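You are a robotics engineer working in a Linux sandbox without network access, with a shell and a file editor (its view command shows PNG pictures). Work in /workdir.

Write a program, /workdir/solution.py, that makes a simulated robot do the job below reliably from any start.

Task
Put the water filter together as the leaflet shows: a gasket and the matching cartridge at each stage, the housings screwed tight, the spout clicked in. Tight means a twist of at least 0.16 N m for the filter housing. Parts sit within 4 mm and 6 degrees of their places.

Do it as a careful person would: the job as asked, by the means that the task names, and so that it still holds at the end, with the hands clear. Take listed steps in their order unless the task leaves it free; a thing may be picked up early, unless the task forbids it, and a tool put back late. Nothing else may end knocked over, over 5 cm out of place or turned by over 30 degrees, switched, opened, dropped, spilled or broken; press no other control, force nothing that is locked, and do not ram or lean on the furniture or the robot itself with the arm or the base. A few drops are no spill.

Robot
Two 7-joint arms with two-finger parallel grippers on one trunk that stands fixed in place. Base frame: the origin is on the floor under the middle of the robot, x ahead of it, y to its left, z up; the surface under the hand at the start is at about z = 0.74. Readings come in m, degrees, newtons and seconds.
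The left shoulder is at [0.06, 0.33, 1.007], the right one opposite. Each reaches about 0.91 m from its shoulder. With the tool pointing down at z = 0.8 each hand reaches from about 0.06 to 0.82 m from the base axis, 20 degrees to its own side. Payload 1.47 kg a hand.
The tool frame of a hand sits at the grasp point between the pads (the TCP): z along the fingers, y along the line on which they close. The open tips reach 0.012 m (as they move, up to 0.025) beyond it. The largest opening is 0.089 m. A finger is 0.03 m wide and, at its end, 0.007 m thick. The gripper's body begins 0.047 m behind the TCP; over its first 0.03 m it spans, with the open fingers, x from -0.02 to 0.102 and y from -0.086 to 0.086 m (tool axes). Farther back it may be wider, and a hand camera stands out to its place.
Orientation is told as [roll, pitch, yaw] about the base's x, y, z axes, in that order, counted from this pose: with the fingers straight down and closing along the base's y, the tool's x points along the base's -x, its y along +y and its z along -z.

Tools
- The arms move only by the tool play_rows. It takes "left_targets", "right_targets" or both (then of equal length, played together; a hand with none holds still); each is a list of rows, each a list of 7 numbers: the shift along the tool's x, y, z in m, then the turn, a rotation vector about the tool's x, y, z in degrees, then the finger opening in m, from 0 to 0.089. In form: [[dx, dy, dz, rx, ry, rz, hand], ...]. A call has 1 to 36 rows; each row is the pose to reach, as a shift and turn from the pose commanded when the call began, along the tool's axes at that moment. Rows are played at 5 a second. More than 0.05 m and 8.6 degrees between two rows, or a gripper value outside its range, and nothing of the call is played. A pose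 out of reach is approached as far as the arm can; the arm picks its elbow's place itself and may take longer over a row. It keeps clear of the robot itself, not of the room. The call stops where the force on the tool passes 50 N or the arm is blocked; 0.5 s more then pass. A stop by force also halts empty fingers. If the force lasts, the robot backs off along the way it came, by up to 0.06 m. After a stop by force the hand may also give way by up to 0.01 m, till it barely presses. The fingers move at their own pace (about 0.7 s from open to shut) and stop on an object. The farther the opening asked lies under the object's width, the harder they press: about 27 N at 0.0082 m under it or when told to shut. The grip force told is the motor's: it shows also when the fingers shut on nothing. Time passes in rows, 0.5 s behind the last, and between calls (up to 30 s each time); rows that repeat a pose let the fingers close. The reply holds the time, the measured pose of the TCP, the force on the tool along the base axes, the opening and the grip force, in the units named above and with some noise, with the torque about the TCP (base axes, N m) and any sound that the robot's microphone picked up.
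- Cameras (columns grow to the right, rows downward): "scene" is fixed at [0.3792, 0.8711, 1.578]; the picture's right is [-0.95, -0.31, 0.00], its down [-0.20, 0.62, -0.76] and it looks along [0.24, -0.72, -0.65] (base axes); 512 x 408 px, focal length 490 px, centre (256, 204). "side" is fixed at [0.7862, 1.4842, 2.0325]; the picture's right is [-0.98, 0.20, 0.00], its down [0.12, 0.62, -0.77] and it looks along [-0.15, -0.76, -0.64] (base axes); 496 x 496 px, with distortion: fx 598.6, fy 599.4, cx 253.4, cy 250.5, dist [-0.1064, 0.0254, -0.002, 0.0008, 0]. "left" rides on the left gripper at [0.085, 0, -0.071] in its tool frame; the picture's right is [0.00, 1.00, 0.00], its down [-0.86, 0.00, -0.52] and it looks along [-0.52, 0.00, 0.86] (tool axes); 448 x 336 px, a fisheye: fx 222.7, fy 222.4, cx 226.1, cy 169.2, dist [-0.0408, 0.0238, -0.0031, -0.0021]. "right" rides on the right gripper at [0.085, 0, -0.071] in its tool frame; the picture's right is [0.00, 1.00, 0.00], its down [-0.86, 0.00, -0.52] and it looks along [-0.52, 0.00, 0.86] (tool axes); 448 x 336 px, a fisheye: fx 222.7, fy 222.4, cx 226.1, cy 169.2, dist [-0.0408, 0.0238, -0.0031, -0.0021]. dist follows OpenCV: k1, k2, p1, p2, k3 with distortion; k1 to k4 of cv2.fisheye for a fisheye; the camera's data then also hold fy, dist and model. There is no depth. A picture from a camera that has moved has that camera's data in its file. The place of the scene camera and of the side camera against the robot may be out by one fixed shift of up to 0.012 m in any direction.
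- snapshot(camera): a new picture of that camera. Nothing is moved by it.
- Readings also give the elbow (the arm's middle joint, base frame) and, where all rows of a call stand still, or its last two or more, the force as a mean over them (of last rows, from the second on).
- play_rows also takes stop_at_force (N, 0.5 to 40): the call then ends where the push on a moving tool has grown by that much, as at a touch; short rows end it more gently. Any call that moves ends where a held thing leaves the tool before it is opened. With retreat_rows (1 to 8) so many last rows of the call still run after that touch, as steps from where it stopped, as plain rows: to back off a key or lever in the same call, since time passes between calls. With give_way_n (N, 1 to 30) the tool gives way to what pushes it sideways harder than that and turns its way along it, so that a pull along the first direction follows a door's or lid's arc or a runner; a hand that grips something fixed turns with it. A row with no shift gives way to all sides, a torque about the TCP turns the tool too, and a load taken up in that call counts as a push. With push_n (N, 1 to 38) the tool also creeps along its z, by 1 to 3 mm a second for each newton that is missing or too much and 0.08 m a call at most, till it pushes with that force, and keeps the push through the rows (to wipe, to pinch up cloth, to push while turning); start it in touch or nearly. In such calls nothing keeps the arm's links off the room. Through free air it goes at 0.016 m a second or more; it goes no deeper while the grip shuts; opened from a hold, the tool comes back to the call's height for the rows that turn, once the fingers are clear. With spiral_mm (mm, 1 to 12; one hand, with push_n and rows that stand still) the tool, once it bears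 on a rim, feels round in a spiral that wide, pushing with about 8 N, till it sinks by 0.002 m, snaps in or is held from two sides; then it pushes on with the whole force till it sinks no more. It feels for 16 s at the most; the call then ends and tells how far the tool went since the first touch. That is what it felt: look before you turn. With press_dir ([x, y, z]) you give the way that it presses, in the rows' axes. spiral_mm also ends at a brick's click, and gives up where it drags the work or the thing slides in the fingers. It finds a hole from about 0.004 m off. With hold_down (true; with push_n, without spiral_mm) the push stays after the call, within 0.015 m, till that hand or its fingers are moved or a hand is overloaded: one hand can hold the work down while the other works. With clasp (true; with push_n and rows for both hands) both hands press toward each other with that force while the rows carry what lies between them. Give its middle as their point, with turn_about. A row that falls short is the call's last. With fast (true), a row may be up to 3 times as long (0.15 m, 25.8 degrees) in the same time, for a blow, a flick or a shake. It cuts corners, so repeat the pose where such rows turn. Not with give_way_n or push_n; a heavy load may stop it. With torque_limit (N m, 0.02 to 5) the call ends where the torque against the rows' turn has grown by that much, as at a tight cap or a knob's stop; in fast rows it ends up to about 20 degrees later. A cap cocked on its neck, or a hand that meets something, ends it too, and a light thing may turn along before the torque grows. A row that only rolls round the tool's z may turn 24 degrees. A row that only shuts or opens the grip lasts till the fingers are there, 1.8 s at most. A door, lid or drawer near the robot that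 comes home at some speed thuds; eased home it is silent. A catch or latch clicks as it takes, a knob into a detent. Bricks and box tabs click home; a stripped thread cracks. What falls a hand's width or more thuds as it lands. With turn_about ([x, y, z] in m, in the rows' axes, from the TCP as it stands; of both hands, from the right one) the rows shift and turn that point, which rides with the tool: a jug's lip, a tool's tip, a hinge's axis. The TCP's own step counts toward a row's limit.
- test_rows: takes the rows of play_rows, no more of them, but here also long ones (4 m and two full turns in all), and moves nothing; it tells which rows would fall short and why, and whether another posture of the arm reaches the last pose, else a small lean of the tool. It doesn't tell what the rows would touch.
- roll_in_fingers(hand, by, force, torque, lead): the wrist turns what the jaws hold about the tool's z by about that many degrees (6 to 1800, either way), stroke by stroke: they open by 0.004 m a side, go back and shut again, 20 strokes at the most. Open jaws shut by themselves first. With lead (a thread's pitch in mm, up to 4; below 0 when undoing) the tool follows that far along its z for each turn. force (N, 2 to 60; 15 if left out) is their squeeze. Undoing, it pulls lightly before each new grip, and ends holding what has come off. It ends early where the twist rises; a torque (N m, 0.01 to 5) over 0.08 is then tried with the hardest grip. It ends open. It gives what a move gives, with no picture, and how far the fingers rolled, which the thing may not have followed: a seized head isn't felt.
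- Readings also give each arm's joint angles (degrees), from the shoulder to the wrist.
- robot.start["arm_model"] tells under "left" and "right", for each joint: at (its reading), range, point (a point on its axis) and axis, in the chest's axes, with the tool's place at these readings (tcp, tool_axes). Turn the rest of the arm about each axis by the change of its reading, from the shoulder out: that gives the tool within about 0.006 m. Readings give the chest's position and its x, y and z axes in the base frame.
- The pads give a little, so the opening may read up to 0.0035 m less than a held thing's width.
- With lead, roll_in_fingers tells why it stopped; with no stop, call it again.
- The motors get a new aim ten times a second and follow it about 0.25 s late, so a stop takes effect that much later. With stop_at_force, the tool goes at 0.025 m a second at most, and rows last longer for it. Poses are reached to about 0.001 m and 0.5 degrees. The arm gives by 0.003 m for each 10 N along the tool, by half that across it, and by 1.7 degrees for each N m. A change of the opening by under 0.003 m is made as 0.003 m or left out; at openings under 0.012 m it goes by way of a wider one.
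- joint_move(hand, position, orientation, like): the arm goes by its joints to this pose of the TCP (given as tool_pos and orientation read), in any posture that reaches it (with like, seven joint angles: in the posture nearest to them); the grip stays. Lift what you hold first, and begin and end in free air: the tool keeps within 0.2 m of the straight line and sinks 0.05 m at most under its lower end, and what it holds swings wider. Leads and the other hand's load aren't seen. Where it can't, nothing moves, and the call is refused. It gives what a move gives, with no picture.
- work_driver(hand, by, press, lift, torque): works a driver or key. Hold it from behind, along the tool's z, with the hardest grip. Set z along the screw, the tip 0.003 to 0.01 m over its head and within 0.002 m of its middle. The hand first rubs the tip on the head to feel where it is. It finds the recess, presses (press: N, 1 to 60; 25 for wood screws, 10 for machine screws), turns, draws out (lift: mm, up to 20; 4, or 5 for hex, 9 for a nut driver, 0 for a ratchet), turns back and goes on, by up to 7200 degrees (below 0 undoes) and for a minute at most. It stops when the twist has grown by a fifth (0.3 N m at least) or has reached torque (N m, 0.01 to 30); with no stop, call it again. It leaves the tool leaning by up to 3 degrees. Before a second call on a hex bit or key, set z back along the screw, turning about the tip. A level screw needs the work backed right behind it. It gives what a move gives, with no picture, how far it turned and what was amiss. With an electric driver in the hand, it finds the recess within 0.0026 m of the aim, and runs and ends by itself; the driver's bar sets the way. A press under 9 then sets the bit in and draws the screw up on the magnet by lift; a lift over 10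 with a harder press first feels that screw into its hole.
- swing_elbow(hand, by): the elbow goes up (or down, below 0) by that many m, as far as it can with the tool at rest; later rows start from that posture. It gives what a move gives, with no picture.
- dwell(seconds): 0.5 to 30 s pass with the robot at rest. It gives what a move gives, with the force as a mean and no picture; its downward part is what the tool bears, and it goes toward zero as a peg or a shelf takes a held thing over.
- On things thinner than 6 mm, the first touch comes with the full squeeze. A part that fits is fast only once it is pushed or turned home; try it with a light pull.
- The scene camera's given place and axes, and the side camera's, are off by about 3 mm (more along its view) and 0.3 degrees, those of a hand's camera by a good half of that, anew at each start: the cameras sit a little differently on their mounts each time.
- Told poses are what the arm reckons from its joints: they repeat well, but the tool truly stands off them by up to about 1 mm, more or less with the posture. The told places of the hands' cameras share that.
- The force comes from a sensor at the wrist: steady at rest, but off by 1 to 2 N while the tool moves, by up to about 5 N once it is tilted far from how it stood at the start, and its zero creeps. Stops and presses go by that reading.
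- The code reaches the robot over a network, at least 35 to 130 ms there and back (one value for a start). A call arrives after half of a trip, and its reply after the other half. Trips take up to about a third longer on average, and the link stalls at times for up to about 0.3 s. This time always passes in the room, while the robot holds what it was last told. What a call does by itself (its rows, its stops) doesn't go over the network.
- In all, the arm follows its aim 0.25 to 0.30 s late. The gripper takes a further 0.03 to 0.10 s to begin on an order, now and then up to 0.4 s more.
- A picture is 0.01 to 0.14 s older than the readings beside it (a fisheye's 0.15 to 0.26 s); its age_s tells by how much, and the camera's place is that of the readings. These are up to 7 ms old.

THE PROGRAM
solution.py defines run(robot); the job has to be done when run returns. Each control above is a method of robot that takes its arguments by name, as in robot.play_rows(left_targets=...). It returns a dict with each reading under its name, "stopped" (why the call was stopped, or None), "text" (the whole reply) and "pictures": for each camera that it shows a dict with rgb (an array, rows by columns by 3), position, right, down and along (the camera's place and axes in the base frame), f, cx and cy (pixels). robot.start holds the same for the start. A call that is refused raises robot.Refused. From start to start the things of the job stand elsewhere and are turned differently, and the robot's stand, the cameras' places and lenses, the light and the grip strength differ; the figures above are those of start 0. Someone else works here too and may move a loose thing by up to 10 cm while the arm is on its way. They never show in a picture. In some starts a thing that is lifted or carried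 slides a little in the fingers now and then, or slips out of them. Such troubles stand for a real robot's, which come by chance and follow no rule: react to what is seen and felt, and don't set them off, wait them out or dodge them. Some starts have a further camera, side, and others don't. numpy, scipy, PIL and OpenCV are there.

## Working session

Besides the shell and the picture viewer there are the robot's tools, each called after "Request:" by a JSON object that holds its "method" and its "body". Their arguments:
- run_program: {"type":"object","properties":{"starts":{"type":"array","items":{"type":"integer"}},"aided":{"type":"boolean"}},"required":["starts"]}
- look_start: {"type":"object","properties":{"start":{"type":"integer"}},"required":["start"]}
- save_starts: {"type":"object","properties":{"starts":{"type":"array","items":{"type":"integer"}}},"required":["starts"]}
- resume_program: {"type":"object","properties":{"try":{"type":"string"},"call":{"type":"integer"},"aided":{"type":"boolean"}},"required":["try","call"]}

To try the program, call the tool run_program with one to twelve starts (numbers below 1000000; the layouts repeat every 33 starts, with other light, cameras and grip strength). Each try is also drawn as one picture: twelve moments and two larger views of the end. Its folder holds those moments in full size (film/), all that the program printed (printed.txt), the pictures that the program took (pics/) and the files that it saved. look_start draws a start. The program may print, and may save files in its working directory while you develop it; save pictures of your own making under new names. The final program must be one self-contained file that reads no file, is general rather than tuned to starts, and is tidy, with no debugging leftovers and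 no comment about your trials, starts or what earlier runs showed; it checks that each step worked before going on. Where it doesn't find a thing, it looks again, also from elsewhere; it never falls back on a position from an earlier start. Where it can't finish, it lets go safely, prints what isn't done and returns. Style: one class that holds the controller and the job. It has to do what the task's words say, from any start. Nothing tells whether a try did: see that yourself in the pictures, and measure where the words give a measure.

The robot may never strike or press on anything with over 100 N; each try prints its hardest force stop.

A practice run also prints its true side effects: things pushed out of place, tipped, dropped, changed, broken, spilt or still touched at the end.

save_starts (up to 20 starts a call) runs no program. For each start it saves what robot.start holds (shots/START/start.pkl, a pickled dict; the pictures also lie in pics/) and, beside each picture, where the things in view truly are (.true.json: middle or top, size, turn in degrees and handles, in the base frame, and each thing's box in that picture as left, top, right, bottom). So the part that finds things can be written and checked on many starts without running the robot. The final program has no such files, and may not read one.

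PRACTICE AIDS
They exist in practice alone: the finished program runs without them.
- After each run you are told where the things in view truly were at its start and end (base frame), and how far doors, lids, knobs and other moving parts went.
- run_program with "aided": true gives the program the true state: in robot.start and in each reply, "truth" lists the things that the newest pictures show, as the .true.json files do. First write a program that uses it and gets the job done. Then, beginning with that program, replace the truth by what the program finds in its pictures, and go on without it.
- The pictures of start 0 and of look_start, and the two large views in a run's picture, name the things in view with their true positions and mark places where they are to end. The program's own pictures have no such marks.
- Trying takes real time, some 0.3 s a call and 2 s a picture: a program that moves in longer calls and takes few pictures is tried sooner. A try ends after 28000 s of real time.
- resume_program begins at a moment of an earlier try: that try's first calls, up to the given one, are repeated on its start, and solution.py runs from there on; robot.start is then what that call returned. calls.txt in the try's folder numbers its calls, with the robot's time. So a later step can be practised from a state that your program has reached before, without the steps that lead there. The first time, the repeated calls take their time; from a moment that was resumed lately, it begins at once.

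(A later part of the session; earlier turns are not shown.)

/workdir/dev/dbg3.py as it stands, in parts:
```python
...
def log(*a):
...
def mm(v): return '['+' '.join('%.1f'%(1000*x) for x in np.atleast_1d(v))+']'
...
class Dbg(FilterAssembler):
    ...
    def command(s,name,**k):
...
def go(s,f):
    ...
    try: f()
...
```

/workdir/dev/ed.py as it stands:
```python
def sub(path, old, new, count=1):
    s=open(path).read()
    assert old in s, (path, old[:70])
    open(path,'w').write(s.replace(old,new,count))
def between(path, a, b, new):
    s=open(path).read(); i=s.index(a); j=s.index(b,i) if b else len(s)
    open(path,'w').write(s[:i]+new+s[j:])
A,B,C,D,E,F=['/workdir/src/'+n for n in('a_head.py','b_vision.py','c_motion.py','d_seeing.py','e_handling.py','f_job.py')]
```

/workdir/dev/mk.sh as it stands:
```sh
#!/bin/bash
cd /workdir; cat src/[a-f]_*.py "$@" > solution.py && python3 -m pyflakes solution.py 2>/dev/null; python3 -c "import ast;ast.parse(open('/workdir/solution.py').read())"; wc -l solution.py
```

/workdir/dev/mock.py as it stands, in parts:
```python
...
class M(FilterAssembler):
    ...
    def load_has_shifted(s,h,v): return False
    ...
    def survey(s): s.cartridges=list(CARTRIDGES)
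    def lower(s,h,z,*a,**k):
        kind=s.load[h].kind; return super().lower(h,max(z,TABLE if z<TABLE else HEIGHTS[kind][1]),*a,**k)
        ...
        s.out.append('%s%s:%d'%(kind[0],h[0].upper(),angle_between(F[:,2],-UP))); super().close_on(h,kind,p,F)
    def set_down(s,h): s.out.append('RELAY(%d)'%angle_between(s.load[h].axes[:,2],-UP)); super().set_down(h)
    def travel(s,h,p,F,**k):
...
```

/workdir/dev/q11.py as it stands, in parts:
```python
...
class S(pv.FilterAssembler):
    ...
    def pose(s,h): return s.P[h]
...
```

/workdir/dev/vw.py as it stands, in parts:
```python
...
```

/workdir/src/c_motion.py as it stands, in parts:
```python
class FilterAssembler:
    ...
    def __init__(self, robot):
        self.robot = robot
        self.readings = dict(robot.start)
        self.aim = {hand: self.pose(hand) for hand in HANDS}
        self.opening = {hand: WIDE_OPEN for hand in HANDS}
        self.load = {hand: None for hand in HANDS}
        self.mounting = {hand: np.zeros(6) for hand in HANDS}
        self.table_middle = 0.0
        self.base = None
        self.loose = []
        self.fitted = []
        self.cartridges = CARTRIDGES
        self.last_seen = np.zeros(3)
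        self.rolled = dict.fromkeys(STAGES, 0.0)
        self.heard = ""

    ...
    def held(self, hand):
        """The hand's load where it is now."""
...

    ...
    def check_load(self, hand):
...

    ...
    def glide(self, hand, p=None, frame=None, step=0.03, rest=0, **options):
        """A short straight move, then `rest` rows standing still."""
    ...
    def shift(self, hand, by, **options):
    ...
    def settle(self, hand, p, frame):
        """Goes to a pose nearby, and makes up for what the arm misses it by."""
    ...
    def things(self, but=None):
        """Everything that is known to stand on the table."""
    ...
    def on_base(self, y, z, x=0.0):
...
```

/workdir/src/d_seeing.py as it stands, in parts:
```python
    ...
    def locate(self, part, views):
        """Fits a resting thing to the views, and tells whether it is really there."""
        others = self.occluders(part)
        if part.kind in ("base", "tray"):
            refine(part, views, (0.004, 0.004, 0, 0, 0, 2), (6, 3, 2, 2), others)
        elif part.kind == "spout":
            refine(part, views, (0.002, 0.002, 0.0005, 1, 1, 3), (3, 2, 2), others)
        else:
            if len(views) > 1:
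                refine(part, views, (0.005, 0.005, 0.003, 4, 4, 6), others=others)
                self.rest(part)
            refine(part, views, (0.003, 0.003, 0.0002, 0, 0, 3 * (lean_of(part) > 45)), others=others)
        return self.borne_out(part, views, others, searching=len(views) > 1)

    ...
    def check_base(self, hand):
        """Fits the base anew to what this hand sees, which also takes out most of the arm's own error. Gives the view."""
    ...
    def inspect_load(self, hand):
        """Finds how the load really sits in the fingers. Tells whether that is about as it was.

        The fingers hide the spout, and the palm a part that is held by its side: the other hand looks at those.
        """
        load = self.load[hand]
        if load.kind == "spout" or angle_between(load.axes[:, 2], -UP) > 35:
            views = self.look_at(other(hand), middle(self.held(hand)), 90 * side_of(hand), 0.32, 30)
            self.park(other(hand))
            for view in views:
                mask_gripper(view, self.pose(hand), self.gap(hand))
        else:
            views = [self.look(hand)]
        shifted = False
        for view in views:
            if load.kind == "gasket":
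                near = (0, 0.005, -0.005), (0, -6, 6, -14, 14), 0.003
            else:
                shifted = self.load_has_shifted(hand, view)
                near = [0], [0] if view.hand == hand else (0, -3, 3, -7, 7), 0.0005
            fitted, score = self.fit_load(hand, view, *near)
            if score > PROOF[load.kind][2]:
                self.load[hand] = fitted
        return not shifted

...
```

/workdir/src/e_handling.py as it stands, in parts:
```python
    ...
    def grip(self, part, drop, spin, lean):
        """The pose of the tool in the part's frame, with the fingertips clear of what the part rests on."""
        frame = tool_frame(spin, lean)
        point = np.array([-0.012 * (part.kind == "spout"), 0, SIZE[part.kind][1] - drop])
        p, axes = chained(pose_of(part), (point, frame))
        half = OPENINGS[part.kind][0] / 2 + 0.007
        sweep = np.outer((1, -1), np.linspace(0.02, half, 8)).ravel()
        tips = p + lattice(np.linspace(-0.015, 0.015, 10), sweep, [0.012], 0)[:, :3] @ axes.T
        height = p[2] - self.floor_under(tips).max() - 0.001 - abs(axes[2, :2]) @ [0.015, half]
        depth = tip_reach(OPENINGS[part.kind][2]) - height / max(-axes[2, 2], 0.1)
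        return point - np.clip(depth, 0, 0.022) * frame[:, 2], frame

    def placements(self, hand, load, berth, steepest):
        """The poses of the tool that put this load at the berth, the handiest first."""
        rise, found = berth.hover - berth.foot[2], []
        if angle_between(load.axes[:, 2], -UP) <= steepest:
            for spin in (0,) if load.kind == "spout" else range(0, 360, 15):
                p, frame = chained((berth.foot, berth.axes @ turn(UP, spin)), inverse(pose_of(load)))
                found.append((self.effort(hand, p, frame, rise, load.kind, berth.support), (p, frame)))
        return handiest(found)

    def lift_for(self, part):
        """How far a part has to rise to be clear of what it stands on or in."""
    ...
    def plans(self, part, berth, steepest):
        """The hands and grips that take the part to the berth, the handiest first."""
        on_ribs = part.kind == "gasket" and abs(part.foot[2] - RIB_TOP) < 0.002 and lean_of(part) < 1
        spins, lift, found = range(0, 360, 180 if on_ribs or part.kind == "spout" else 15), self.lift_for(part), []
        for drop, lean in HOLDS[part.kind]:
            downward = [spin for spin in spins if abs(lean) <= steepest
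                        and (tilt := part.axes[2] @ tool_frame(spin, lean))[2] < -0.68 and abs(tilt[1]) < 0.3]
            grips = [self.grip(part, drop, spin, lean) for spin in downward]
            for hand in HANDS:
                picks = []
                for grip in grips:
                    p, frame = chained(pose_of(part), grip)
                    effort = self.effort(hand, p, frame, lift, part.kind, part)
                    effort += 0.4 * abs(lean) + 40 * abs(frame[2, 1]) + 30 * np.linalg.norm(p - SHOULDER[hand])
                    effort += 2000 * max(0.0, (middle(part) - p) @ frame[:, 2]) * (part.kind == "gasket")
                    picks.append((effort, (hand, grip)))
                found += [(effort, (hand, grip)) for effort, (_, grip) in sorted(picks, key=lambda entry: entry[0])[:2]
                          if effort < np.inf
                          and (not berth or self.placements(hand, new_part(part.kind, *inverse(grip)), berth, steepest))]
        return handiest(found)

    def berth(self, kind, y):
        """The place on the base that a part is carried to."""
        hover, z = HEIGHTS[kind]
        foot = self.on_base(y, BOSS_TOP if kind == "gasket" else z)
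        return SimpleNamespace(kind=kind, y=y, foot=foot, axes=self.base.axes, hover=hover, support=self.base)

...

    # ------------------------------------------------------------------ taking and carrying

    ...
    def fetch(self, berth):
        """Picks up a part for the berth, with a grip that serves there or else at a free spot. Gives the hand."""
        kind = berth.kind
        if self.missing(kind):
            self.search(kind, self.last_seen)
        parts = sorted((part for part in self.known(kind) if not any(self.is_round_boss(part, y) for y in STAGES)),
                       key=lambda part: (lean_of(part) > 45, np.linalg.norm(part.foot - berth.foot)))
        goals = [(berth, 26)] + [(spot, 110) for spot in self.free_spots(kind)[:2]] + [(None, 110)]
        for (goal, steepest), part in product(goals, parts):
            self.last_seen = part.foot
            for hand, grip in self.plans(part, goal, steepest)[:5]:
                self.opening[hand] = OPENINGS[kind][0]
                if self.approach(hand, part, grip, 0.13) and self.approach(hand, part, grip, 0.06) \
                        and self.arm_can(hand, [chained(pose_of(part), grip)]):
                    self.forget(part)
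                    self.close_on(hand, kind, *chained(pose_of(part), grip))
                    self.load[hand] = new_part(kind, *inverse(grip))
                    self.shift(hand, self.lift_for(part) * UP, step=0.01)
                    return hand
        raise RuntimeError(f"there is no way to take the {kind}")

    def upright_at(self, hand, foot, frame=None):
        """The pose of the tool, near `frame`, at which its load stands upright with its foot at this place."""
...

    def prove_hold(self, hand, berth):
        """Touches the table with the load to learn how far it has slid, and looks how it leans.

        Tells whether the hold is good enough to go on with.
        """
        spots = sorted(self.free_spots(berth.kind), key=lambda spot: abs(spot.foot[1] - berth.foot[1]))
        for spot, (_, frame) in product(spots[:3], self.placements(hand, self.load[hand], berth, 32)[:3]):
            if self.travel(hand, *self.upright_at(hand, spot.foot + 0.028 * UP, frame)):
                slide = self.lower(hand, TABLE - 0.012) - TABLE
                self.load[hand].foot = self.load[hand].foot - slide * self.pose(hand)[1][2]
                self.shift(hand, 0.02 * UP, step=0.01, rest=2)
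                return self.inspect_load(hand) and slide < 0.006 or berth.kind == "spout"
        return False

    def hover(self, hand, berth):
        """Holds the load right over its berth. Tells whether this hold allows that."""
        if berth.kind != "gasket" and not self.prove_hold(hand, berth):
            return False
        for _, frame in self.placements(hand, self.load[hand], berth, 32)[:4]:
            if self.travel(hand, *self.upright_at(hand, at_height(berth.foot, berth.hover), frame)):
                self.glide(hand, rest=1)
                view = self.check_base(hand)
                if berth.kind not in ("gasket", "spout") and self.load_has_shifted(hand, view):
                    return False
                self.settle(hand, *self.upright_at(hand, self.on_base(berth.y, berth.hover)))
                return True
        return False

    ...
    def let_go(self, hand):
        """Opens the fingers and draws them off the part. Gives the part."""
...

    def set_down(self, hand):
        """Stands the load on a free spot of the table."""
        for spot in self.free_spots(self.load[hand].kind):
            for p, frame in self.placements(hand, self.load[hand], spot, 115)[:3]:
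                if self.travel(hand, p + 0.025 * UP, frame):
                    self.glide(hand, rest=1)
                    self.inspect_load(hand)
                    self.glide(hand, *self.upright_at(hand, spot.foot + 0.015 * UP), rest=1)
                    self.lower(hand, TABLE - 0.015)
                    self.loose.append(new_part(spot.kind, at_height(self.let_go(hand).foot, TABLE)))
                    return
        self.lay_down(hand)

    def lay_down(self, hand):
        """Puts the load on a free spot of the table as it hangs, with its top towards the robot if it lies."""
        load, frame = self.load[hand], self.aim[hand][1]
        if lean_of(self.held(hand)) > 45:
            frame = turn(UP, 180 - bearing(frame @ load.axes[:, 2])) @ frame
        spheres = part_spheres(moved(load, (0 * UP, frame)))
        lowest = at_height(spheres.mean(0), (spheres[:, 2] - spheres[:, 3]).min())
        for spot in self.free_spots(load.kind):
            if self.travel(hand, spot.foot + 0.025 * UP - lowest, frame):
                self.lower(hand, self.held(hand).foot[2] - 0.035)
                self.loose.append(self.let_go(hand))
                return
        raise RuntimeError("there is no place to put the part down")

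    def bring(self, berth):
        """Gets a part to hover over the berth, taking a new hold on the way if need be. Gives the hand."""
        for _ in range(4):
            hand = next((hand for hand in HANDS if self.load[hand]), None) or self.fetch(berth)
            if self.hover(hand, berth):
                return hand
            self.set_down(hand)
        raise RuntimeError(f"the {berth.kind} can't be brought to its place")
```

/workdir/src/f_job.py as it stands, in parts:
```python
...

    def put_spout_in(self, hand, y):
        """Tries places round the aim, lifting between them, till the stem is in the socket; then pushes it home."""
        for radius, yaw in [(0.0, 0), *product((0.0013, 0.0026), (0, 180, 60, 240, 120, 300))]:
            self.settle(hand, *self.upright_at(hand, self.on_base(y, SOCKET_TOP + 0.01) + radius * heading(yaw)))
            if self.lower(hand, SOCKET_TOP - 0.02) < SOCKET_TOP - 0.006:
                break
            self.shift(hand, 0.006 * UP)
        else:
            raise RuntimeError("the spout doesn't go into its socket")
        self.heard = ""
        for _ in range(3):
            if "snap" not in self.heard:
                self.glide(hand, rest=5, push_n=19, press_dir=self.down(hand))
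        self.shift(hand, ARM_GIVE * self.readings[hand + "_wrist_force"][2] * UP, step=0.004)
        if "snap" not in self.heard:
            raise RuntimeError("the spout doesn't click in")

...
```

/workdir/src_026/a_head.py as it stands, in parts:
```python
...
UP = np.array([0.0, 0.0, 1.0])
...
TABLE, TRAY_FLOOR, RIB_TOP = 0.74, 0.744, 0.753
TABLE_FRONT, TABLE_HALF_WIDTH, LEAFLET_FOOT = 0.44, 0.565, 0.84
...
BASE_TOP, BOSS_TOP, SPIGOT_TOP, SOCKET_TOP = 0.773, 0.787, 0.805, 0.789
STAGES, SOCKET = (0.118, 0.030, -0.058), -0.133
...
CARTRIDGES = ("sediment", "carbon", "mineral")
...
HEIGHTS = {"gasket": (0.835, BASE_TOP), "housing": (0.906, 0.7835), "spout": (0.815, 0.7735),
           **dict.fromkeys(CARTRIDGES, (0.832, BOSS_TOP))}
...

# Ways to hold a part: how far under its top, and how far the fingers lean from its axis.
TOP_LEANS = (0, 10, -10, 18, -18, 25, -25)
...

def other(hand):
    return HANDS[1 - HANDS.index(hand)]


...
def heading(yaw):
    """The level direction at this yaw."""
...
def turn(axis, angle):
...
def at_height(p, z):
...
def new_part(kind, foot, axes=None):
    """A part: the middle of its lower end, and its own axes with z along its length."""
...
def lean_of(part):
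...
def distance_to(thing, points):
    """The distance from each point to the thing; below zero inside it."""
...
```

View /workdir/view/v1.png

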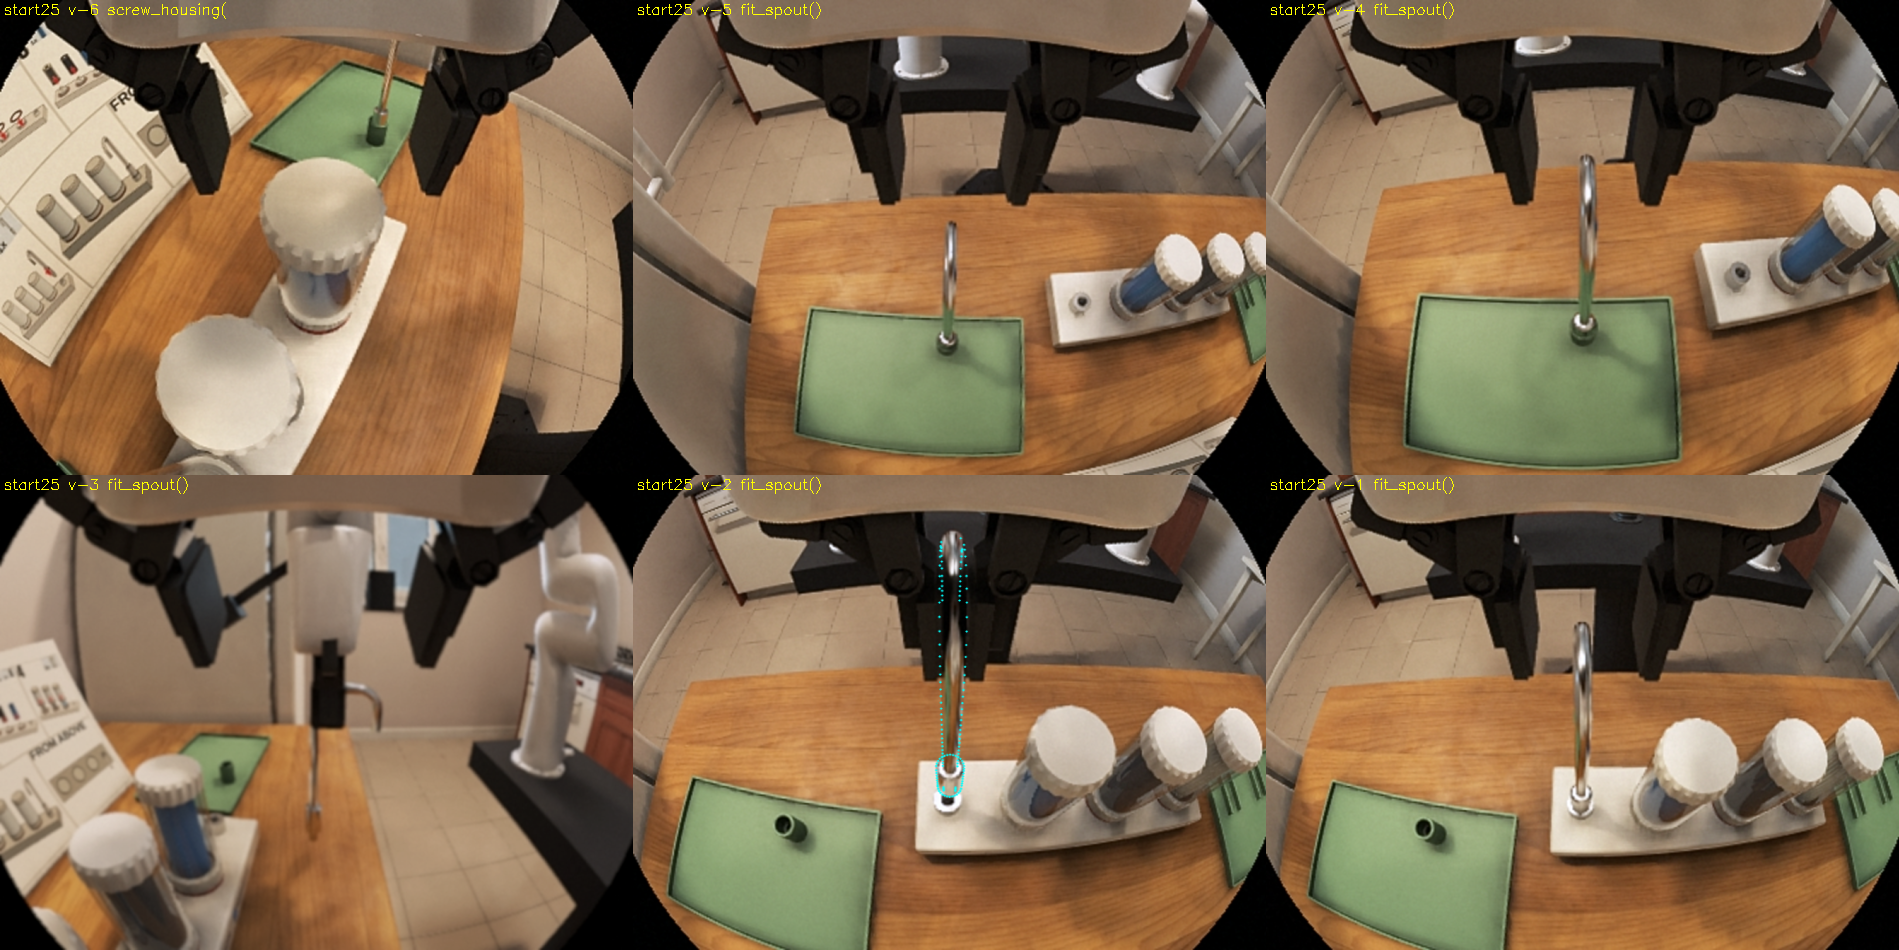

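```bash
cd /workdir/dev; python3 - <<'EOF'
from ed import *
between(A,"# Ways to hold a part","def other(",'''# Ways to hold a part: how far under its top, how far the fingers lean from its axis, and from which sides.
ALL_ROUND = range(0, 360, 15)
TOP_LEANS = (0, 10, -10, 18, -18, 25, -25)
SIDE_HOLDS = [(drop, way * lean, ALL_ROUND) for way in (1, -1)
              for drop, lean in ((0.025, 45), (0.03, 60), (0.04, 75), (0.04, 90), (0.06, 90), (0.06, 105))]
HOLDS = {"gasket": [(0.002, lean, ALL_ROUND) for lean in range(0, 21, 4)],
         "housing": [(0.012, lean, ALL_ROUND) for lean in TOP_LEANS] + SIDE_HOLDS,
         "spout": [(0.015, lean, (0, 180)) for lean in TOP_LEANS[:3]]
         + [(0.085, way * lean, (90, 270)) for way in (1, -1) for lean in (60, 75, 90, 105)],
         **dict.fromkeys(CARTRIDGES, [(0.005, lean, ALL_ROUND) for lean in TOP_LEANS] + SIDE_HOLDS)}


''')
sub(E,'''[-0.012 * (part.kind == "spout"), 0,''','''[-0.012 * (part.kind == "spout" and abs(lean) < 45), 0,''')
sub(E,'''            for spin in (0,) if load.kind == "spout" else range(0, 360, 15):''','''            for spin in berth.spins:''')
sub(E,'''        spins, lift, found = range(0, 360, 180 if on_ribs or part.kind == "spout" else 15), self.lift_for(part), []
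        for drop, lean in HOLDS[part.kind]:
            downward = [spin for spin in spins if abs(lean) <= steepest''','''        lift, found = self.lift_for(part), []
        for drop, lean, spins in HOLDS[part.kind]:
            downward = [spin for spin in ((0, 180) if on_ribs else spins) if abs(lean) <= steepest''')
between(E,"    def berth(","    # ------------------------------------------------------------------ taking",'''    def berth(self, kind, y, any_way_round=False):
        """The place on the base that a part is carried to."""
        hover, z = HEIGHTS[kind]
        return SimpleNamespace(kind=kind, y=y, foot=self.on_base(y, BOSS_TOP if kind == "gasket" else z), hover=hover,
                               spins=ALL_ROUND if any_way_round or kind != "spout" else [0], support=self.base)

    def free_spots(self, kind):
        """Places on the table in front of the base where there is room for a part, and both hands can reach it."""
        spots = [np.array([TABLE_FRONT + 0.085, y, TABLE]) for y in (0, -0.08, 0.08, -0.15, 0.15, -0.22, 0.22)]
        return [SimpleNamespace(kind=kind, foot=p, hover=TABLE + 0.025, spins=ALL_ROUND, support=None) for p in spots
                if min(distance_to(thing, p + 0.01 * UP) for thing in self.things()) > 0.05]

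    def stands(self, kind):
        """Places where a part can stand while the hand takes a new hold."""
        return [self.berth(kind, SOCKET, any_way_round=True)] if kind == "spout" else self.free_spots(kind)

''')
sub(E,"berth.axes @ turn(UP, spin)","self.base.axes @ turn(UP, spin)")
sub(E,"[(spot, 110) for spot in self.free_spots(kind)[:2]]","[(stand, 110) for stand in self.stands(kind)[:2]]")
sub(E,"or else at a free spot.","or else at a stand.")
between(E,"    def prove_hold(","    def hover(",'''    def prove_hold(self, hand, berth):
        """Learns how the load sits in the fingers, and tells whether that will do.

        A touch of the table shows how far it has slid. The spout, which would topple there, is only looked at.
        """
        frames = [frame for _, frame in self.placements(hand, self.load[hand], berth, 32)[:3]]
        if berth.kind == "spout":
            return self.show_spout(hand, frames)
        spots = sorted(self.free_spots(berth.kind), key=lambda spot: abs(spot.foot[1] - berth.foot[1]))
        for spot, frame in product(spots[:3], frames):
            if self.travel(hand, *self.upright_at(hand, spot.foot + 0.028 * UP, frame)):
                slide = self.lower(hand, TABLE - 0.012) - TABLE
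                self.load[hand].foot = self.load[hand].foot - slide * self.pose(hand)[1][2]
                self.shift(hand, 0.02 * UP, step=0.01, rest=2)
                return self.inspect_load(hand) and slide < 0.006
        return False

    def show_spout(self, hand, frames):
        """Holds the spout in front of its socket for the other hand to look at. Tells whether it got there."""
        for frame in frames:
            if self.travel(hand, *self.upright_at(hand, self.on_base(SOCKET, HEIGHTS["spout"][0], -0.06), frame)):
                self.glide(hand, rest=1)
                self.inspect_load(hand)
                return True
        return False

''')
between(E,"    def hover(","    def lower(",'''    def hover(self, hand, berth, steepest=32):
        """Holds the load right over its berth. Tells whether this hold allows that."""
        for _, frame in self.placements(hand, self.load[hand], berth, steepest)[:4]:
            if self.travel(hand, *self.upright_at(hand, at_height(berth.foot, berth.hover), frame)):
                self.glide(hand, rest=1)
                view = self.check_base(hand)
                if berth.kind not in ("gasket", "spout") and self.load_has_shifted(hand, view):
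                    return False
                self.settle(hand, *self.upright_at(hand, self.on_base(berth.y, berth.hover)))
                return True
        return False

''')
sub(E,'''            if self.hover(hand, berth):
                return hand''','''            if (berth.kind == "gasket" or self.prove_hold(hand, berth)) and self.hover(hand, berth):
                return hand''')
between(E,"    def set_down(","    def lay_down(",'''    def set_down(self, hand):
        """Stands the load on a free spot of the table, or the spout loosely in its socket."""
        load = self.load[hand]
        for stand in self.stands(load.kind):
            poses = self.placements(hand, load, stand, 115)[:3]
            if load.kind == "spout":
                if self.show_spout(hand, [frame for _, frame in poses]) and self.hover(hand, stand, 115):
                    self.find_socket(hand)
                    self.loose.append(self.let_go(hand))
                    return
            elif any(self.travel(hand, p + 0.025 * UP, frame) for p, frame in poses):
                self.glide(hand, rest=1)
                self.inspect_load(hand)
                self.glide(hand, *self.upright_at(hand, stand.foot + 0.015 * UP), rest=1)
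                self.lower(hand, TABLE - 0.015)
                self.loose.append(new_part(load.kind, at_height(self.let_go(hand).foot, TABLE)))
                return
        self.lay_down(hand)

''')
between(F,"    def put_spout_in(","        self.heard = \"\"",'''    def find_socket(self, hand):
        """Tries places round the aim, lifting between them, till the spout's stem is in the socket."""
        for radius, yaw in [(0.0, 0), *product((0.0013, 0.0026), (0, 180, 60, 240, 120, 300))]:
            self.settle(hand, *self.upright_at(hand, self.on_base(SOCKET, SOCKET_TOP + 0.01) + radius * heading(yaw)))
            if self.lower(hand, SOCKET_TOP - 0.02) < SOCKET_TOP - 0.006:
                return
            self.shift(hand, 0.006 * UP)
        raise RuntimeError("the spout doesn't go into its socket")

    def put_spout_in(self, hand, _):
        self.find_socket(hand)
''')
sub(D,'''        elif part.kind == "spout":
            refine''','''        elif part.kind == "spout" and lean_of(part) < 45:
            refine''')
sub(D,'''                near = [0], [0] if view.hand == hand else (0, -3, 3, -7, 7), 0.0005
''','''                near = ([0], [0], 0.0005) if view.hand == hand else ((0, -0.006, 0.006, 0.012), (0, -3, 3, -7, 7), 0.003)
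''')
EOF
export OMP_NUM_THREADS=1; python3 mock.py "[0,17,2]" 2>&1 | grep -v "put together" | cut -c1-220; timeout 500 python3 q11.py spout 2>&1 | sed -e 's/np.float64//g' | cut -c1-170
cat > x2.py <<'EOF'

class X(Dbg):
    dropped=False
    def drop(s,hand):
        if not s.dropped:
            s.dropped=True; log('   DROP at',mm(s.held(hand).foot)); s.opening[hand]=0.016; s.glide(hand,rest=3)
            s.command('dwell',seconds=1.0); s.check_load(hand)
    def mode(s): return int(abs(s.robot.start['left_tool_pos'][0]*1e4+s.robot.start['pictures']['left']['f']*1e3))%4
    def fetch(s,b):
        h=super().fetch(b)
        if s.mode()==0: s.drop(h)
        return h
    def inspect_load(s,h):
        if s.mode()==1: s.drop(h)
        return super().inspect_load(h)
    def find_socket(s,h):
        if s.mode()>=2 and not s.dropped:
            s.shift(h,np.array([-0.012,0.006,0])*(1 if s.mode()==2 else -1),rest=2); s.drop(h)
        return super().find_socket(h)
    def steps(s):
        S=super().steps(); return S[:1]+[S[-1]]
def run(robot):
    s=X(robot); log('mode',s.mode()); go(s,s.assemble)
EOF
cd ..; dev/mk.sh dev/dbg3.py dev/x2.py; python3 dev/lint.py
```

```text
0 [] t 683 cpu 6 gL:4 gL:0 gL:0 mL:10 cL:10 sL:10 hR:18 hL:0 hR:10 hL:0 hR:0 hR:0 sR:2
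17 [] t 660 cpu 6 gL:16 gL:4 gL:0 mL:18 cL:10 sL:0 hR:10 hL:0 hR:0 hR:0 hR:10 hR:0 sR:2
2 [-86] t 722 cpu 9 gL:0 gL:0 gL:0 mL:10 cL:0 sL:0 hR:0 RELAY(0) hL:0 hL:0 hR:18 hL:0 x hR:21 RELAY(75) hL:0 hL:0 sR:2
spout 33 xy [1.  2.3 3.4] z [ 1.3  2.1 10.8] tilt [0.4 0.8 1.2] score [0.7  0.75 0.86]
    023_start30:43 False [(0.57), (0.83), (0.84)] [0.2 -0.4 18.8] -> [0.6 -0.4 0.4] tilt 0.6/1 [526.6 -150.4 747.3]
    023_start41:53 True [(0.75), (0.8)] [3.2 0.2 -12.9] -> [1.0 0.2 -10.7] tilt 0.2/1 [521.7 -80.1 767.8]
    023_start41:56 False [(0.5), (0.8), (0.82)] [3.0 1.0 -22.9] -> [0.6 0.8 -10.8] tilt 3.5/4 [516.8 -80.7 776.2]
    023_start51:39 True [(0.99), (0.96)] [2.3 -0.3 -0.0] -> [2.7 -0.3 1.6] tilt 3.3/4 [519.3 -220.0 765.6]
    024_start51:46 True [(0.92), (0.91)] [3.9 -1.9 -2.4] -> [2.9 -1.9 -1.1] tilt 0.2/1 [523.6 -219.8 766.3]
    025_start100:89 False [(0.47), (0.94), (0.94)] [-6.6 -0.5 -0.6] -> [1.1 -0.3 0.5] tilt 2.5/2 [537.2 -150.8 767.3]
    025_start102:90 True [(0.69), (0.74)] [1.4 0.7 -2.8] -> [0.7 0.8 -4.9] tilt 0.7/0 [525.7 -78.7 762.9]
1585 solution.py
unused re
no such set() unused set()
long lines 22
```

```bash
cd /workdir; sed -i 's/((0, -0.006, 0.006, 0.012), (0, -3, 3, -7, 7), 0.003)/((0, -0.006, 0.006, -0.012, 0.012), (0, -3, 3, -7, 7), 0.003)/' src/d_seeing.py; dev/mk.sh dev/dbg3.py dev/x2.py
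```

```text
1585 solution.py
```

Request:
{"method": "run_program", "body": {"starts": [0,17,8,12,6,10], "aided": true}}

```text
start 0: the program ran to its end; ended at 149 s after 98 calls; force stops 0; side effects: purifier spout on the floor; picture: runs/027_start0/film.png
truly, at the start (base frame, m): rubber gasket middle [0.667, 0.41, 0.755], turned -85.0 degrees; sediment cartridge middle [0.775, 0.302, 0.791], turned 160.0 degrees; rubber gasket middle [0.675, 0.322, 0.755], turned -85.0 degrees; carbon cartridge middle [0.767, 0.243, 0.791], turned -85.0 degrees; rubber gasket middle [0.684, 0.235, 0.755], turned -85.0 degrees; mineral cartridge middle [0.756, 0.437, 0.791], turned -18.0 degrees; filter housing middle [0.745, -0.277, 0.804], turned -84.0 degrees; filter housing middle [0.754, -0.364, 0.804], turned -84.0 degrees; filter housing middle [0.689, -0.474, 0.804], turned -34.0 degrees; gooseneck spout middle [0.64, -0.332, 0.837], turned -84.0 degrees; filter base middle [0.645, -0.012, 0.772], turned -90.0 degrees; parts tray middle [0.724, -0.367, 0.759], turned -84.0 degrees
truly, at the end (base frame, m): rubber gasket middle [0.667, 0.41, 0.755], turned -85.0 degrees; sediment cartridge middle [0.775, 0.302, 0.791], turned 160.0 degrees; rubber gasket middle [0.675, 0.322, 0.755], turned -85.0 degrees; carbon cartridge middle [0.767, 0.243, 0.791], turned -85.0 degrees; rubber gasket middle [0.684, 0.235, 0.755], turned -85.0 degrees; mineral cartridge middle [0.756, 0.437, 0.791], turned -18.0 degrees; filter housing middle [0.745, -0.277, 0.804], turned -84.0 degrees; filter housing middle [0.754, -0.364, 0.804], turned -84.0 degrees; filter housing middle [0.689, -0.474, 0.804], turned -34.0 degrees; gooseneck spout middle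 [0.264, -0.185, 0.027], turned -173.0 degrees
Trouble: the spout slipped out of the fingers.
Trouble: there is no way to take the spout.
Trouble: there is no way to take the spout.
Trouble: there is no way to take the spout.
Trouble: there is no way to take the spout.
Trouble: there is no way to take the spout.
Trouble: there is no way to take the spout.
Trouble: there is no way to take the spout.
Not done: click the spout in.

start 17: the program ran to its end; ended at 170 s after 121 calls; force stops 0; side effects: none; picture: runs/027_start17/film.png
truly, at the start (base frame, m): rubber gasket middle [0.663, 0.304, 0.755], turned -90.0 degrees; sediment cartridge middle [0.728, 0.213, 0.791], turned 10.0 degrees; rubber gasket middle [0.663, 0.216, 0.755], turned -90.0 degrees; carbon cartridge middle [0.747, 0.128, 0.791], turned -90.0 degrees; rubber gasket middle [0.663, 0.128, 0.755], turned -90.0 degrees; mineral cartridge middle [0.732, 0.274, 0.791], turned -4.0 degrees; filter housing middle [0.756, -0.365, 0.804], turned -95.0 degrees; filter housing middle [0.749, -0.453, 0.804], turned -95.0 degrees; filter housing middle [0.741, -0.541, 0.804], turned -95.0 degrees; gooseneck spout middle [0.643, -0.4, 0.837], turned -95.0 degrees; parts tray middle [0.705, 0.216, 0.746], turned -90.0 degrees; filter base middle [0.645, -0.112, 0.772], turned -90.0 degrees
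truly, at the end (base frame, m): rubber gasket middle [0.663, 0.304, 0.755], turned -90.0 degrees; sediment cartridge middle [0.728, 0.213, 0.791], turned 10.0 degrees; rubber gasket middle [0.663, 0.216, 0.755], turned -90.0 degrees; carbon cartridge middle [0.747, 0.128, 0.791], turned -90.0 degrees; rubber gasket middle [0.663, 0.128, 0.755], turned -90.0 degrees; mineral cartridge middle [0.732, 0.274, 0.791], turned -4.0 degrees; filter housing middle [0.756, -0.365, 0.804], turned -95.0 degrees; filter housing middle [0.749, -0.453, 0.804], turned -95.0 degrees; filter housing middle [0.741, -0.541, 0.804], turned -95.0 degrees; gooseneck spout middle [0.533, -0.208, 0.766], turned 150.0 degrees
Trouble: the spout slipped out of the fingers.
Trouble: there is no way to take the spout.
Trouble: there is no way to take the spout.
Trouble: there is no way to take the spout.
Trouble: there is no way to take the spout.
Trouble: there is no way to take the spout.
Trouble: there is no way to take the spout.
Trouble: there is no way to take the spout.
Not done: click the spout in.

start 8: the program ran to its end; ended at 252 s after 182 calls; force stops 0; side effects: none; picture: runs/027_start8/film.png
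truly, at the start (base frame, m): rubber gasket middle [0.692, 0.515, 0.755], turned -99.0 degrees; sediment cartridge middle [0.755, 0.39, 0.791], turned -148.0 degrees; rubber gasket middle [0.678, 0.429, 0.755], turned -99.0 degrees; carbon cartridge middle [0.746, 0.328, 0.791], turned -99.0 degrees; rubber gasket middle [0.663, 0.342, 0.755], turned -99.0 degrees; mineral cartridge middle [0.775, 0.502, 0.791], turned -99.0 degrees; filter housing middle [0.75, -0.16, 0.804], turned -94.0 degrees; filter housing middle [0.744, -0.248, 0.804], turned -94.0 degrees; filter housing middle [0.737, -0.336, 0.804], turned -94.0 degrees; gooseneck spout middle [0.637, -0.196, 0.837], turned -94.0 degrees
truly, at the end (base frame, m): rubber gasket middle [0.692, 0.515, 0.755], turned -99.0 degrees; sediment cartridge middle [0.755, 0.39, 0.791], turned -148.0 degrees; rubber gasket middle [0.678, 0.429, 0.755], turned -99.0 degrees; carbon cartridge middle [0.746, 0.328, 0.791], turned -99.0 degrees; rubber gasket middle [0.663, 0.342, 0.755], turned -99.0 degrees; mineral cartridge middle [0.775, 0.502, 0.791], turned -99.0 degrees; filter housing middle [0.749, -0.16, 0.804], turned -94.0 degrees; filter housing middle [0.743, -0.248, 0.804], turned -94.0 degrees; filter housing middle [0.737, -0.336, 0.804], turned -94.0 degrees; gooseneck spout middle [0.743, -0.103, 0.771], turned -156.0 degrees
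Trouble: the spout slipped out of the fingers.
Trouble: the spout is not where it was.
Trouble: there is no way to take the spout.
Trouble: there is no way to take the spout.
Trouble: there is no way to take the spout.
Trouble: there is no way to take the spout.
Trouble: there is no way to take the spout.
Trouble: there is no way to take the spout.
Not done: click the spout in.

start 12: the program ran to its end; ended at 310 s after 217 calls; force stops 0; side effects: none; picture: runs/027_start12/film.png
truly, at the start (base frame, m): rubber gasket middle [0.67, 0.37, 0.755], turned -92.0 degrees; sediment cartridge middle [0.732, 0.303, 0.791], turned 145.0 degrees; rubber gasket middle [0.667, 0.282, 0.755], turned -92.0 degrees; carbon cartridge middle [0.751, 0.214, 0.791], turned 136.0 degrees; rubber gasket middle [0.663, 0.195, 0.755], turned -92.0 degrees; mineral cartridge middle [0.764, 0.383, 0.791], turned -87.0 degrees; filter housing middle [0.745, -0.293, 0.804], turned -179.0 degrees; filter housing middle [0.735, -0.391, 0.804], turned -90.0 degrees; filter housing middle [0.735, -0.479, 0.804], turned -90.0 degrees; gooseneck spout middle [0.625, -0.347, 0.837], turned -90.0 degrees; filter base middle [0.645, -0.062, 0.772], turned -90.0 degrees
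truly, at the end (base frame, m): rubber gasket middle [0.67, 0.37, 0.755], turned -92.0 degrees; sediment cartridge middle [0.732, 0.303, 0.791], turned 145.0 degrees; rubber gasket middle [0.667, 0.282, 0.755], turned -92.0 degrees; carbon cartridge middle [0.751, 0.214, 0.791], turned 136.0 degrees; rubber gasket middle [0.663, 0.195, 0.755], turned -92.0 degrees; mineral cartridge middle [0.764, 0.383, 0.791], turned -87.0 degrees; filter housing middle [0.745, -0.293, 0.804], turned -179.0 degrees; filter housing middle [0.735, -0.391, 0.804], turned -90.0 degrees; filter housing middle [0.735, -0.479, 0.804], turned -90.0 degrees; gooseneck spout middle [0.597, -0.429, 0.753], turned -169.0 degrees
Trouble: no spout is to be found.
Trouble: the spout slipped out of the fingers.
Trouble: there is no way to take the spout.
Trouble: there is no way to take the spout.
Trouble: there is no way to take the spout.
Trouble: there is no way to take the spout.
Trouble: there is no way to take the spout.
Trouble: there is no way to take the spout.
Not done: click the spout in.

start 6: the program ran to its end; ended at 172 s after 122 calls; force stops 0; side effects: none; picture: runs/027_start6/film.png
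truly, at the start (base frame, m): rubber gasket middle [0.688, 0.406, 0.755], turned -92.0 degrees; sediment cartridge middle [0.769, 0.316, 0.791], turned -92.0 degrees; rubber gasket middle [0.685, 0.318, 0.755], turned -92.0 degrees; carbon cartridge middle [0.766, 0.228, 0.791], turned -92.0 degrees; rubber gasket middle [0.682, 0.23, 0.755], turned -92.0 degrees; mineral cartridge middle [0.772, 0.404, 0.791], turned -92.0 degrees; filter housing middle [0.76, -0.264, 0.804], turned -96.0 degrees; filter housing middle [0.769, -0.361, 0.804], turned -74.0 degrees; filter housing middle [0.743, -0.44, 0.804], turned -96.0 degrees; gooseneck spout middle [0.646, -0.298, 0.837], turned -95.0 degrees; filter base middle [0.645, -0.012, 0.772], turned -90.0 degrees
truly, at the end (base frame, m): rubber gasket middle [0.688, 0.406, 0.755], turned -92.0 degrees; sediment cartridge middle [0.769, 0.316, 0.791], turned -92.0 degrees; rubber gasket middle [0.685, 0.318, 0.755], turned -92.0 degrees; carbon cartridge middle [0.766, 0.228, 0.791], turned -92.0 degrees; rubber gasket middle [0.682, 0.23, 0.755], turned -92.0 degrees; mineral cartridge middle [0.772, 0.404, 0.791], turned -92.0 degrees; filter housing middle [0.76, -0.264, 0.804], turned -96.0 degrees; filter housing middle [0.769, -0.361, 0.804], turned -74.0 degrees; filter housing middle [0.743, -0.44, 0.804], turned -96.0 degrees; gooseneck spout middle [0.539, -0.105, 0.767], turned 148.0 degrees
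Trouble: the spout slipped out of the fingers.
Trouble: there is no way to take the spout.
Trouble: there is no way to take the spout.
Trouble: there is no way to take the spout.
Trouble: there is no way to take the spout.
Trouble: there is no way to take the spout.
Trouble: there is no way to take the spout.
Trouble: there is no way to take the spout.
Not done: click the spout in.

start 10: the program ran to its end; ended at 152 s after 97 calls; force stops 0; side effects: none; picture: runs/027_start10/film.png
truly, at the start (base frame, m): rubber gasket middle [0.668, 0.416, 0.755], turned -94.0 degrees; sediment cartridge middle [0.732, 0.338, 0.791], turned 84.0 degrees; rubber gasket middle [0.663, 0.328, 0.755], turned -94.0 degrees; carbon cartridge middle [0.741, 0.235, 0.791], turned -94.0 degrees; rubber gasket middle [0.657, 0.24, 0.755], turned -94.0 degrees; mineral cartridge middle [0.752, 0.411, 0.791], turned -94.0 degrees; filter housing middle [0.759, -0.251, 0.804], turned -97.0 degrees; filter housing middle [0.757, -0.349, 0.804], turned 82.0 degrees; filter housing middle [0.739, -0.426, 0.804], turned -97.0 degrees; gooseneck spout middle [0.645, -0.282, 0.837], turned -97.0 degrees
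truly, at the end (base frame, m): rubber gasket middle [0.668, 0.416, 0.755], turned -94.0 degrees; sediment cartridge middle [0.732, 0.338, 0.791], turned 84.0 degrees; rubber gasket middle [0.663, 0.328, 0.755], turned -94.0 degrees; carbon cartridge middle [0.741, 0.235, 0.791], turned -94.0 degrees; rubber gasket middle [0.657, 0.24, 0.755], turned -94.0 degrees; mineral cartridge middle [0.752, 0.411, 0.791], turned -94.0 degrees; filter housing middle [0.759, -0.251, 0.804], turned -97.0 degrees; filter housing middle [0.757, -0.349, 0.804], turned 82.0 degrees; filter housing middle [0.739, -0.426, 0.804], turned -97.0 degrees; gooseneck spout middle [0.627, -0.282, 0.842], turned -102.0 degrees
Trouble: the spout slipped out of the fingers.
Trouble: there is no way to take the spout.
Trouble: there is no way to take the spout.
Trouble: there is no way to take the spout.
Trouble: there is no way to take the spout.
Trouble: there is no way to take the spout.
Trouble: there is no way to take the spout.
Trouble: there is no way to take the spout.
Not done: click the spout in.
```

```bash
cd /workdir; for r in 0 17 8 12 6 10; do echo "== $r"; grep -E "mode|DROP|spout (OK|NO)|FAILED|grip " runs/027_start$r/log.txt | awk '!/ NO / || ($7>0.38)' | cut -c1-150 | uniq | head -14; done; python3 dev/vw.py 3 027_start0:-2 027_start17:-2 027_start8:-2 027_start12:-2 027_start6:-2 027_start10:-2
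```

```text
== 0
mode 1
     v17 spout OK 3 ev 0.99 0.56 0.30 sc 0.71 [668.3 -329.5 836.6] err [0.5 -0.1 -1.3] tilt 2.0/2 yaw 5.3/6.0
     v19 spout OK 1 ev 0.99 0.66 0.57 sc 0.94 [670.0 -329.3 836.6] err [2.1 -0.0 -1.6] tilt 2.5/2 yaw 5.6/6.0
     v20 spout OK 1 ev 0.99 0.65 0.42 sc 0.86 [671.1 -329.4 836.6] err [3.3 -0.5 -1.7] tilt 2.9/2 yaw 6.5/6.0
   101/72 grip right spout lean 2 twist 186 gap 0.0092 26.8 miss [-0.3 -0.3 0.5] Fz -0.1
   DROP at [584.4 -145.2 815.0]
     v25 spout OK 3 ev 0.99 0.49 0.20 sc 0.59 [837.6 7.2 836.5] err [554.1 212.2 808.3] tilt 2.6/105 yaw -45.7/-83.0
== 17
mode 2
     v17 spout OK 3 ev 0.99 0.56 0.33 sc 0.73 [670.7 -401.7 836.7] err [-0.2 0.6 -1.0] tilt 1.5/2 yaw -4.7/-5.0
     v19 spout OK 1 ev 0.99 0.71 0.58 sc 1.00 [671.5 -401.9 836.7] err [0.6 0.7 -1.2] tilt 1.9/2 yaw -5.3/-5.0
     v20 spout OK 1 ev 0.99 0.58 0.57 sc 0.87 [671.1 -402.0 836.7] err [0.2 0.0 -1.1] tilt 1.7/2 yaw -4.2/-5.0
   95/71 grip right spout lean 1 twist 182 gap 0.009 23.5 miss [0.5 0.2 0.3] Fz 0.3
   DROP at [633.4 -239.0 814.9]
     v30 spout OK 3 ev 0.99 0.46 0.23 sc 0.57 [616.7 -667.9 836.6] err [94.0 -486.0 69.8] tilt 1.8/105 yaw 111.5/240.0
== 8
mode 0
     v17 spout OK 3 ev 0.99 0.47 0.32 sc 0.64 [664.2 -197.1 836.7] err [-0.7 1.0 -1.1] tilt 1.6/2 yaw -4.4/-4.0
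     v19 spout OK 1 ev 0.99 0.73 0.50 sc 0.98 [665.0 -196.7 836.7] err [0.1 1.2 -1.2] tilt 1.9/2 yaw -4.0/-4.0
     v20 spout OK 1 ev 0.99 0.56 0.50 sc 0.81 [665.3 -197.1 836.7] err [0.4 0.9 -1.2] tilt 1.9/2 yaw -4.1/-4.0
   106/74 grip right spout lean 1 twist 163 gap 0.0086 28.1 miss [0.5 -0.5 -0.1] Fz 0.2
   DROP at [668.0 -197.9 803.4]
     v25 spout OK 3 ev 0.99 0.62 0.73 sc 0.98 [608.3 -150.6 753.7] err [-0.6 -0.1 0.4] tilt 95.1/96 yaw 71.3/251.0
     v26 spout OK 1 ev 0.99 0.50 0.73 sc 0.86 [606.7 -148.1 753.7] err [-2.6 2.5 0.4] tilt 95.1/96 yaw 70.8/251.0
     v27 spout OK 1 ev 0.97 0.52 0.72 sc 0.88 [605.1 -148.6 753.7] err [-3.8 1.9 0.4] tilt 95.1/96 yaw 71.3/251.0
   145/105 grip left spout lean 35 twist 24 gap 0.0086 28.6 miss [0.2 0.4 0.5] Fz 0.2
     v38 spout NO 3 ev 0.99 0.39 0.23 sc 0.51 [624.1 -464.6 836.6] err [-112.4 -388.8 64.7] tilt 1.8/106 yaw 103.4/-66.0
     v41 spout NO 3 ev 0.71 0.42 0.32 sc 0.58 [803.0 554.2 836.3] err [42.9 635.0 64.5] tilt 1.6/106 yaw 52.4/-66.0
     v41 spout OK 3 ev 0.62 0.50 0.33 sc 0.67 [789.3 537.9 836.4] err [65.0 661.6 64.5] tilt 1.9/106 yaw -132.1/-66.0
== 12
mode 0
     v17 spout NO 3 ev 0.99 0.65 0.19 sc 0.75 [652.1 -346.9 836.8] err [-0.9 0.3 -0.9] tilt 1.3/2 yaw -0.4/0.0
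     v17 spout NO 3 ev 0.99 0.43 0.21 sc 0.53 [620.1 -613.3 836.5] err [-12.8 -239.4 -1.5] tilt 2.1/2 yaw -73.7/0.0
     v17 spout NO 3 ev 0.99 0.43 0.20 sc 0.53 [569.5 -607.0 836.5] err [-52.8 -287.9 -1.3] tilt 1.6/2 yaw 95.5/0.0
     v23 spout NO 3 ev 0.36 0.39 0.07 sc 0.43 [687.4 -39.7 746.4] err [90.4 306.3 -91.6] tilt 90.2/2 yaw 178.0/0.0
     v23 spout NO 3 ev 0.39 0.42 0.09 sc 0.46 [687.9 -154.0 745.6] err [90.8 191.7 -92.0] tilt 92.4/2 yaw 177.3/0.0
     v29 spout NO 3 ev 0.99 0.66 0.20 sc 0.76 [652.1 -347.0 836.7] err [-0.9 0.2 -1.0] tilt 1.4/2 yaw -0.4/0.0
     v29 spout NO 3 ev 0.99 0.42 0.23 sc 0.53 [569.9 -613.6 836.6] err [-56.3 -294.5 -1.0] tilt 1.3/2 yaw 87.6/0.0
     v29 spout NO 3 ev 0.99 0.43 0.20 sc 0.52 [620.2 -611.9 836.4] err [-12.7 -238.1 -1.6] tilt 2.2/2 yaw -73.5/0.0
     v29 spout NO 3 ev 0.99 0.43 0.15 sc 0.51 [599.1 -567.0 836.3] err [-18.3 -246.9 -1.8] tilt 2.3/2 yaw 105.8/0.0
     v29 spout NO 3 ev 0.99 0.47 0.19 sc 0.56 [650.4 -348.2 836.4] err [35.1 25.1 -1.6] tilt 1.9/2 yaw -110.3/0.0
     v29 spout NO 3 ev 0.99 0.40 0.20 sc 0.50 [601.7 -577.3 836.4] err [-31.4 -203.5 -1.2] tilt 1.3/2 yaw -73.2/0.0
     v29 spout NO 3 ev 0.99 0.39 0.15 sc 0.47 [584.9 -542.0 836.5] err [-41.0 -167.0 -1.7] tilt 2.3/2 yaw -88.2/0.0
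     v29 spout NO 3 ev 0.85 0.42 0.20 sc 0.52 [623.1 -333.6 748.3] err [26.0 11.1 -89.2] tilt 88.3/2 yaw 175.3/0.0
== 6
mode 2
     v17 spout OK 3 ev 0.99 0.53 0.34 sc 0.70 [674.6 -301.4 836.9] err [0.8 -0.5 -0.8] tilt 1.5/2 yaw -6.0/-5.0
     v19 spout OK 1 ev 0.99 0.62 0.58 sc 0.91 [672.4 -301.0 836.9] err [-1.5 -0.2 -0.4] tilt 0.8/2 yaw -5.7/-5.0
     v20 spout OK 1 ev 0.99 0.59 0.56 sc 0.87 [673.3 -300.5 836.9] err [-0.6 -0.1 -0.6] tilt 1.1/2 yaw -4.9/-5.0
   96/72 grip right spout lean 1 twist 172 gap 0.0088 27.7 miss [-0.5 -0.6 -0.2] Fz -0.1
   DROP at [633.5 -138.9 814.0]
     v27 spout NO 3 ev 0.36 0.52 0.05 sc 0.55 [688.6 -125.9 747.5] err [177.6 -21.2 -20.2] tilt 88.5/105 yaw 179.4/238.0
     v30 spout OK 3 ev 0.99 0.46 0.34 sc 0.63 [571.5 -563.8 836.5] err [34.9 -486.7 68.7] tilt 1.6/105 yaw 95.0/238.0
== 10
mode 0
     v17 spout OK 3 ev 0.99 0.63 0.32 sc 0.79 [672.1 -284.5 836.5] err [-0.7 0.9 -1.3] tilt 1.7/2 yaw -6.9/-7.0
     v19 spout OK 1 ev 0.99 0.61 0.56 sc 0.89 [673.7 -284.9 836.5] err [0.9 0.6 -1.4] tilt 1.9/2 yaw -7.2/-7.0
     v20 spout OK 1 ev 0.99 0.64 0.52 sc 0.90 [673.0 -285.3 836.5] err [0.2 -0.2 -1.3] tilt 1.7/2 yaw -6.3/-7.0
   109/74 grip right spout lean 1 twist 168 gap 0.0089 27.7 miss [0.4 0.8 -0.3] Fz 0.1
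   DROP at [676.0 -285.1 802.7]
     v25 spout OK 3 ev 0.99 0.44 0.31 sc 0.60 [571.8 -564.8 836.5] err [-52.8 -310.7 -6.4] tilt 1.8/17 yaw 94.9/-12.0
```

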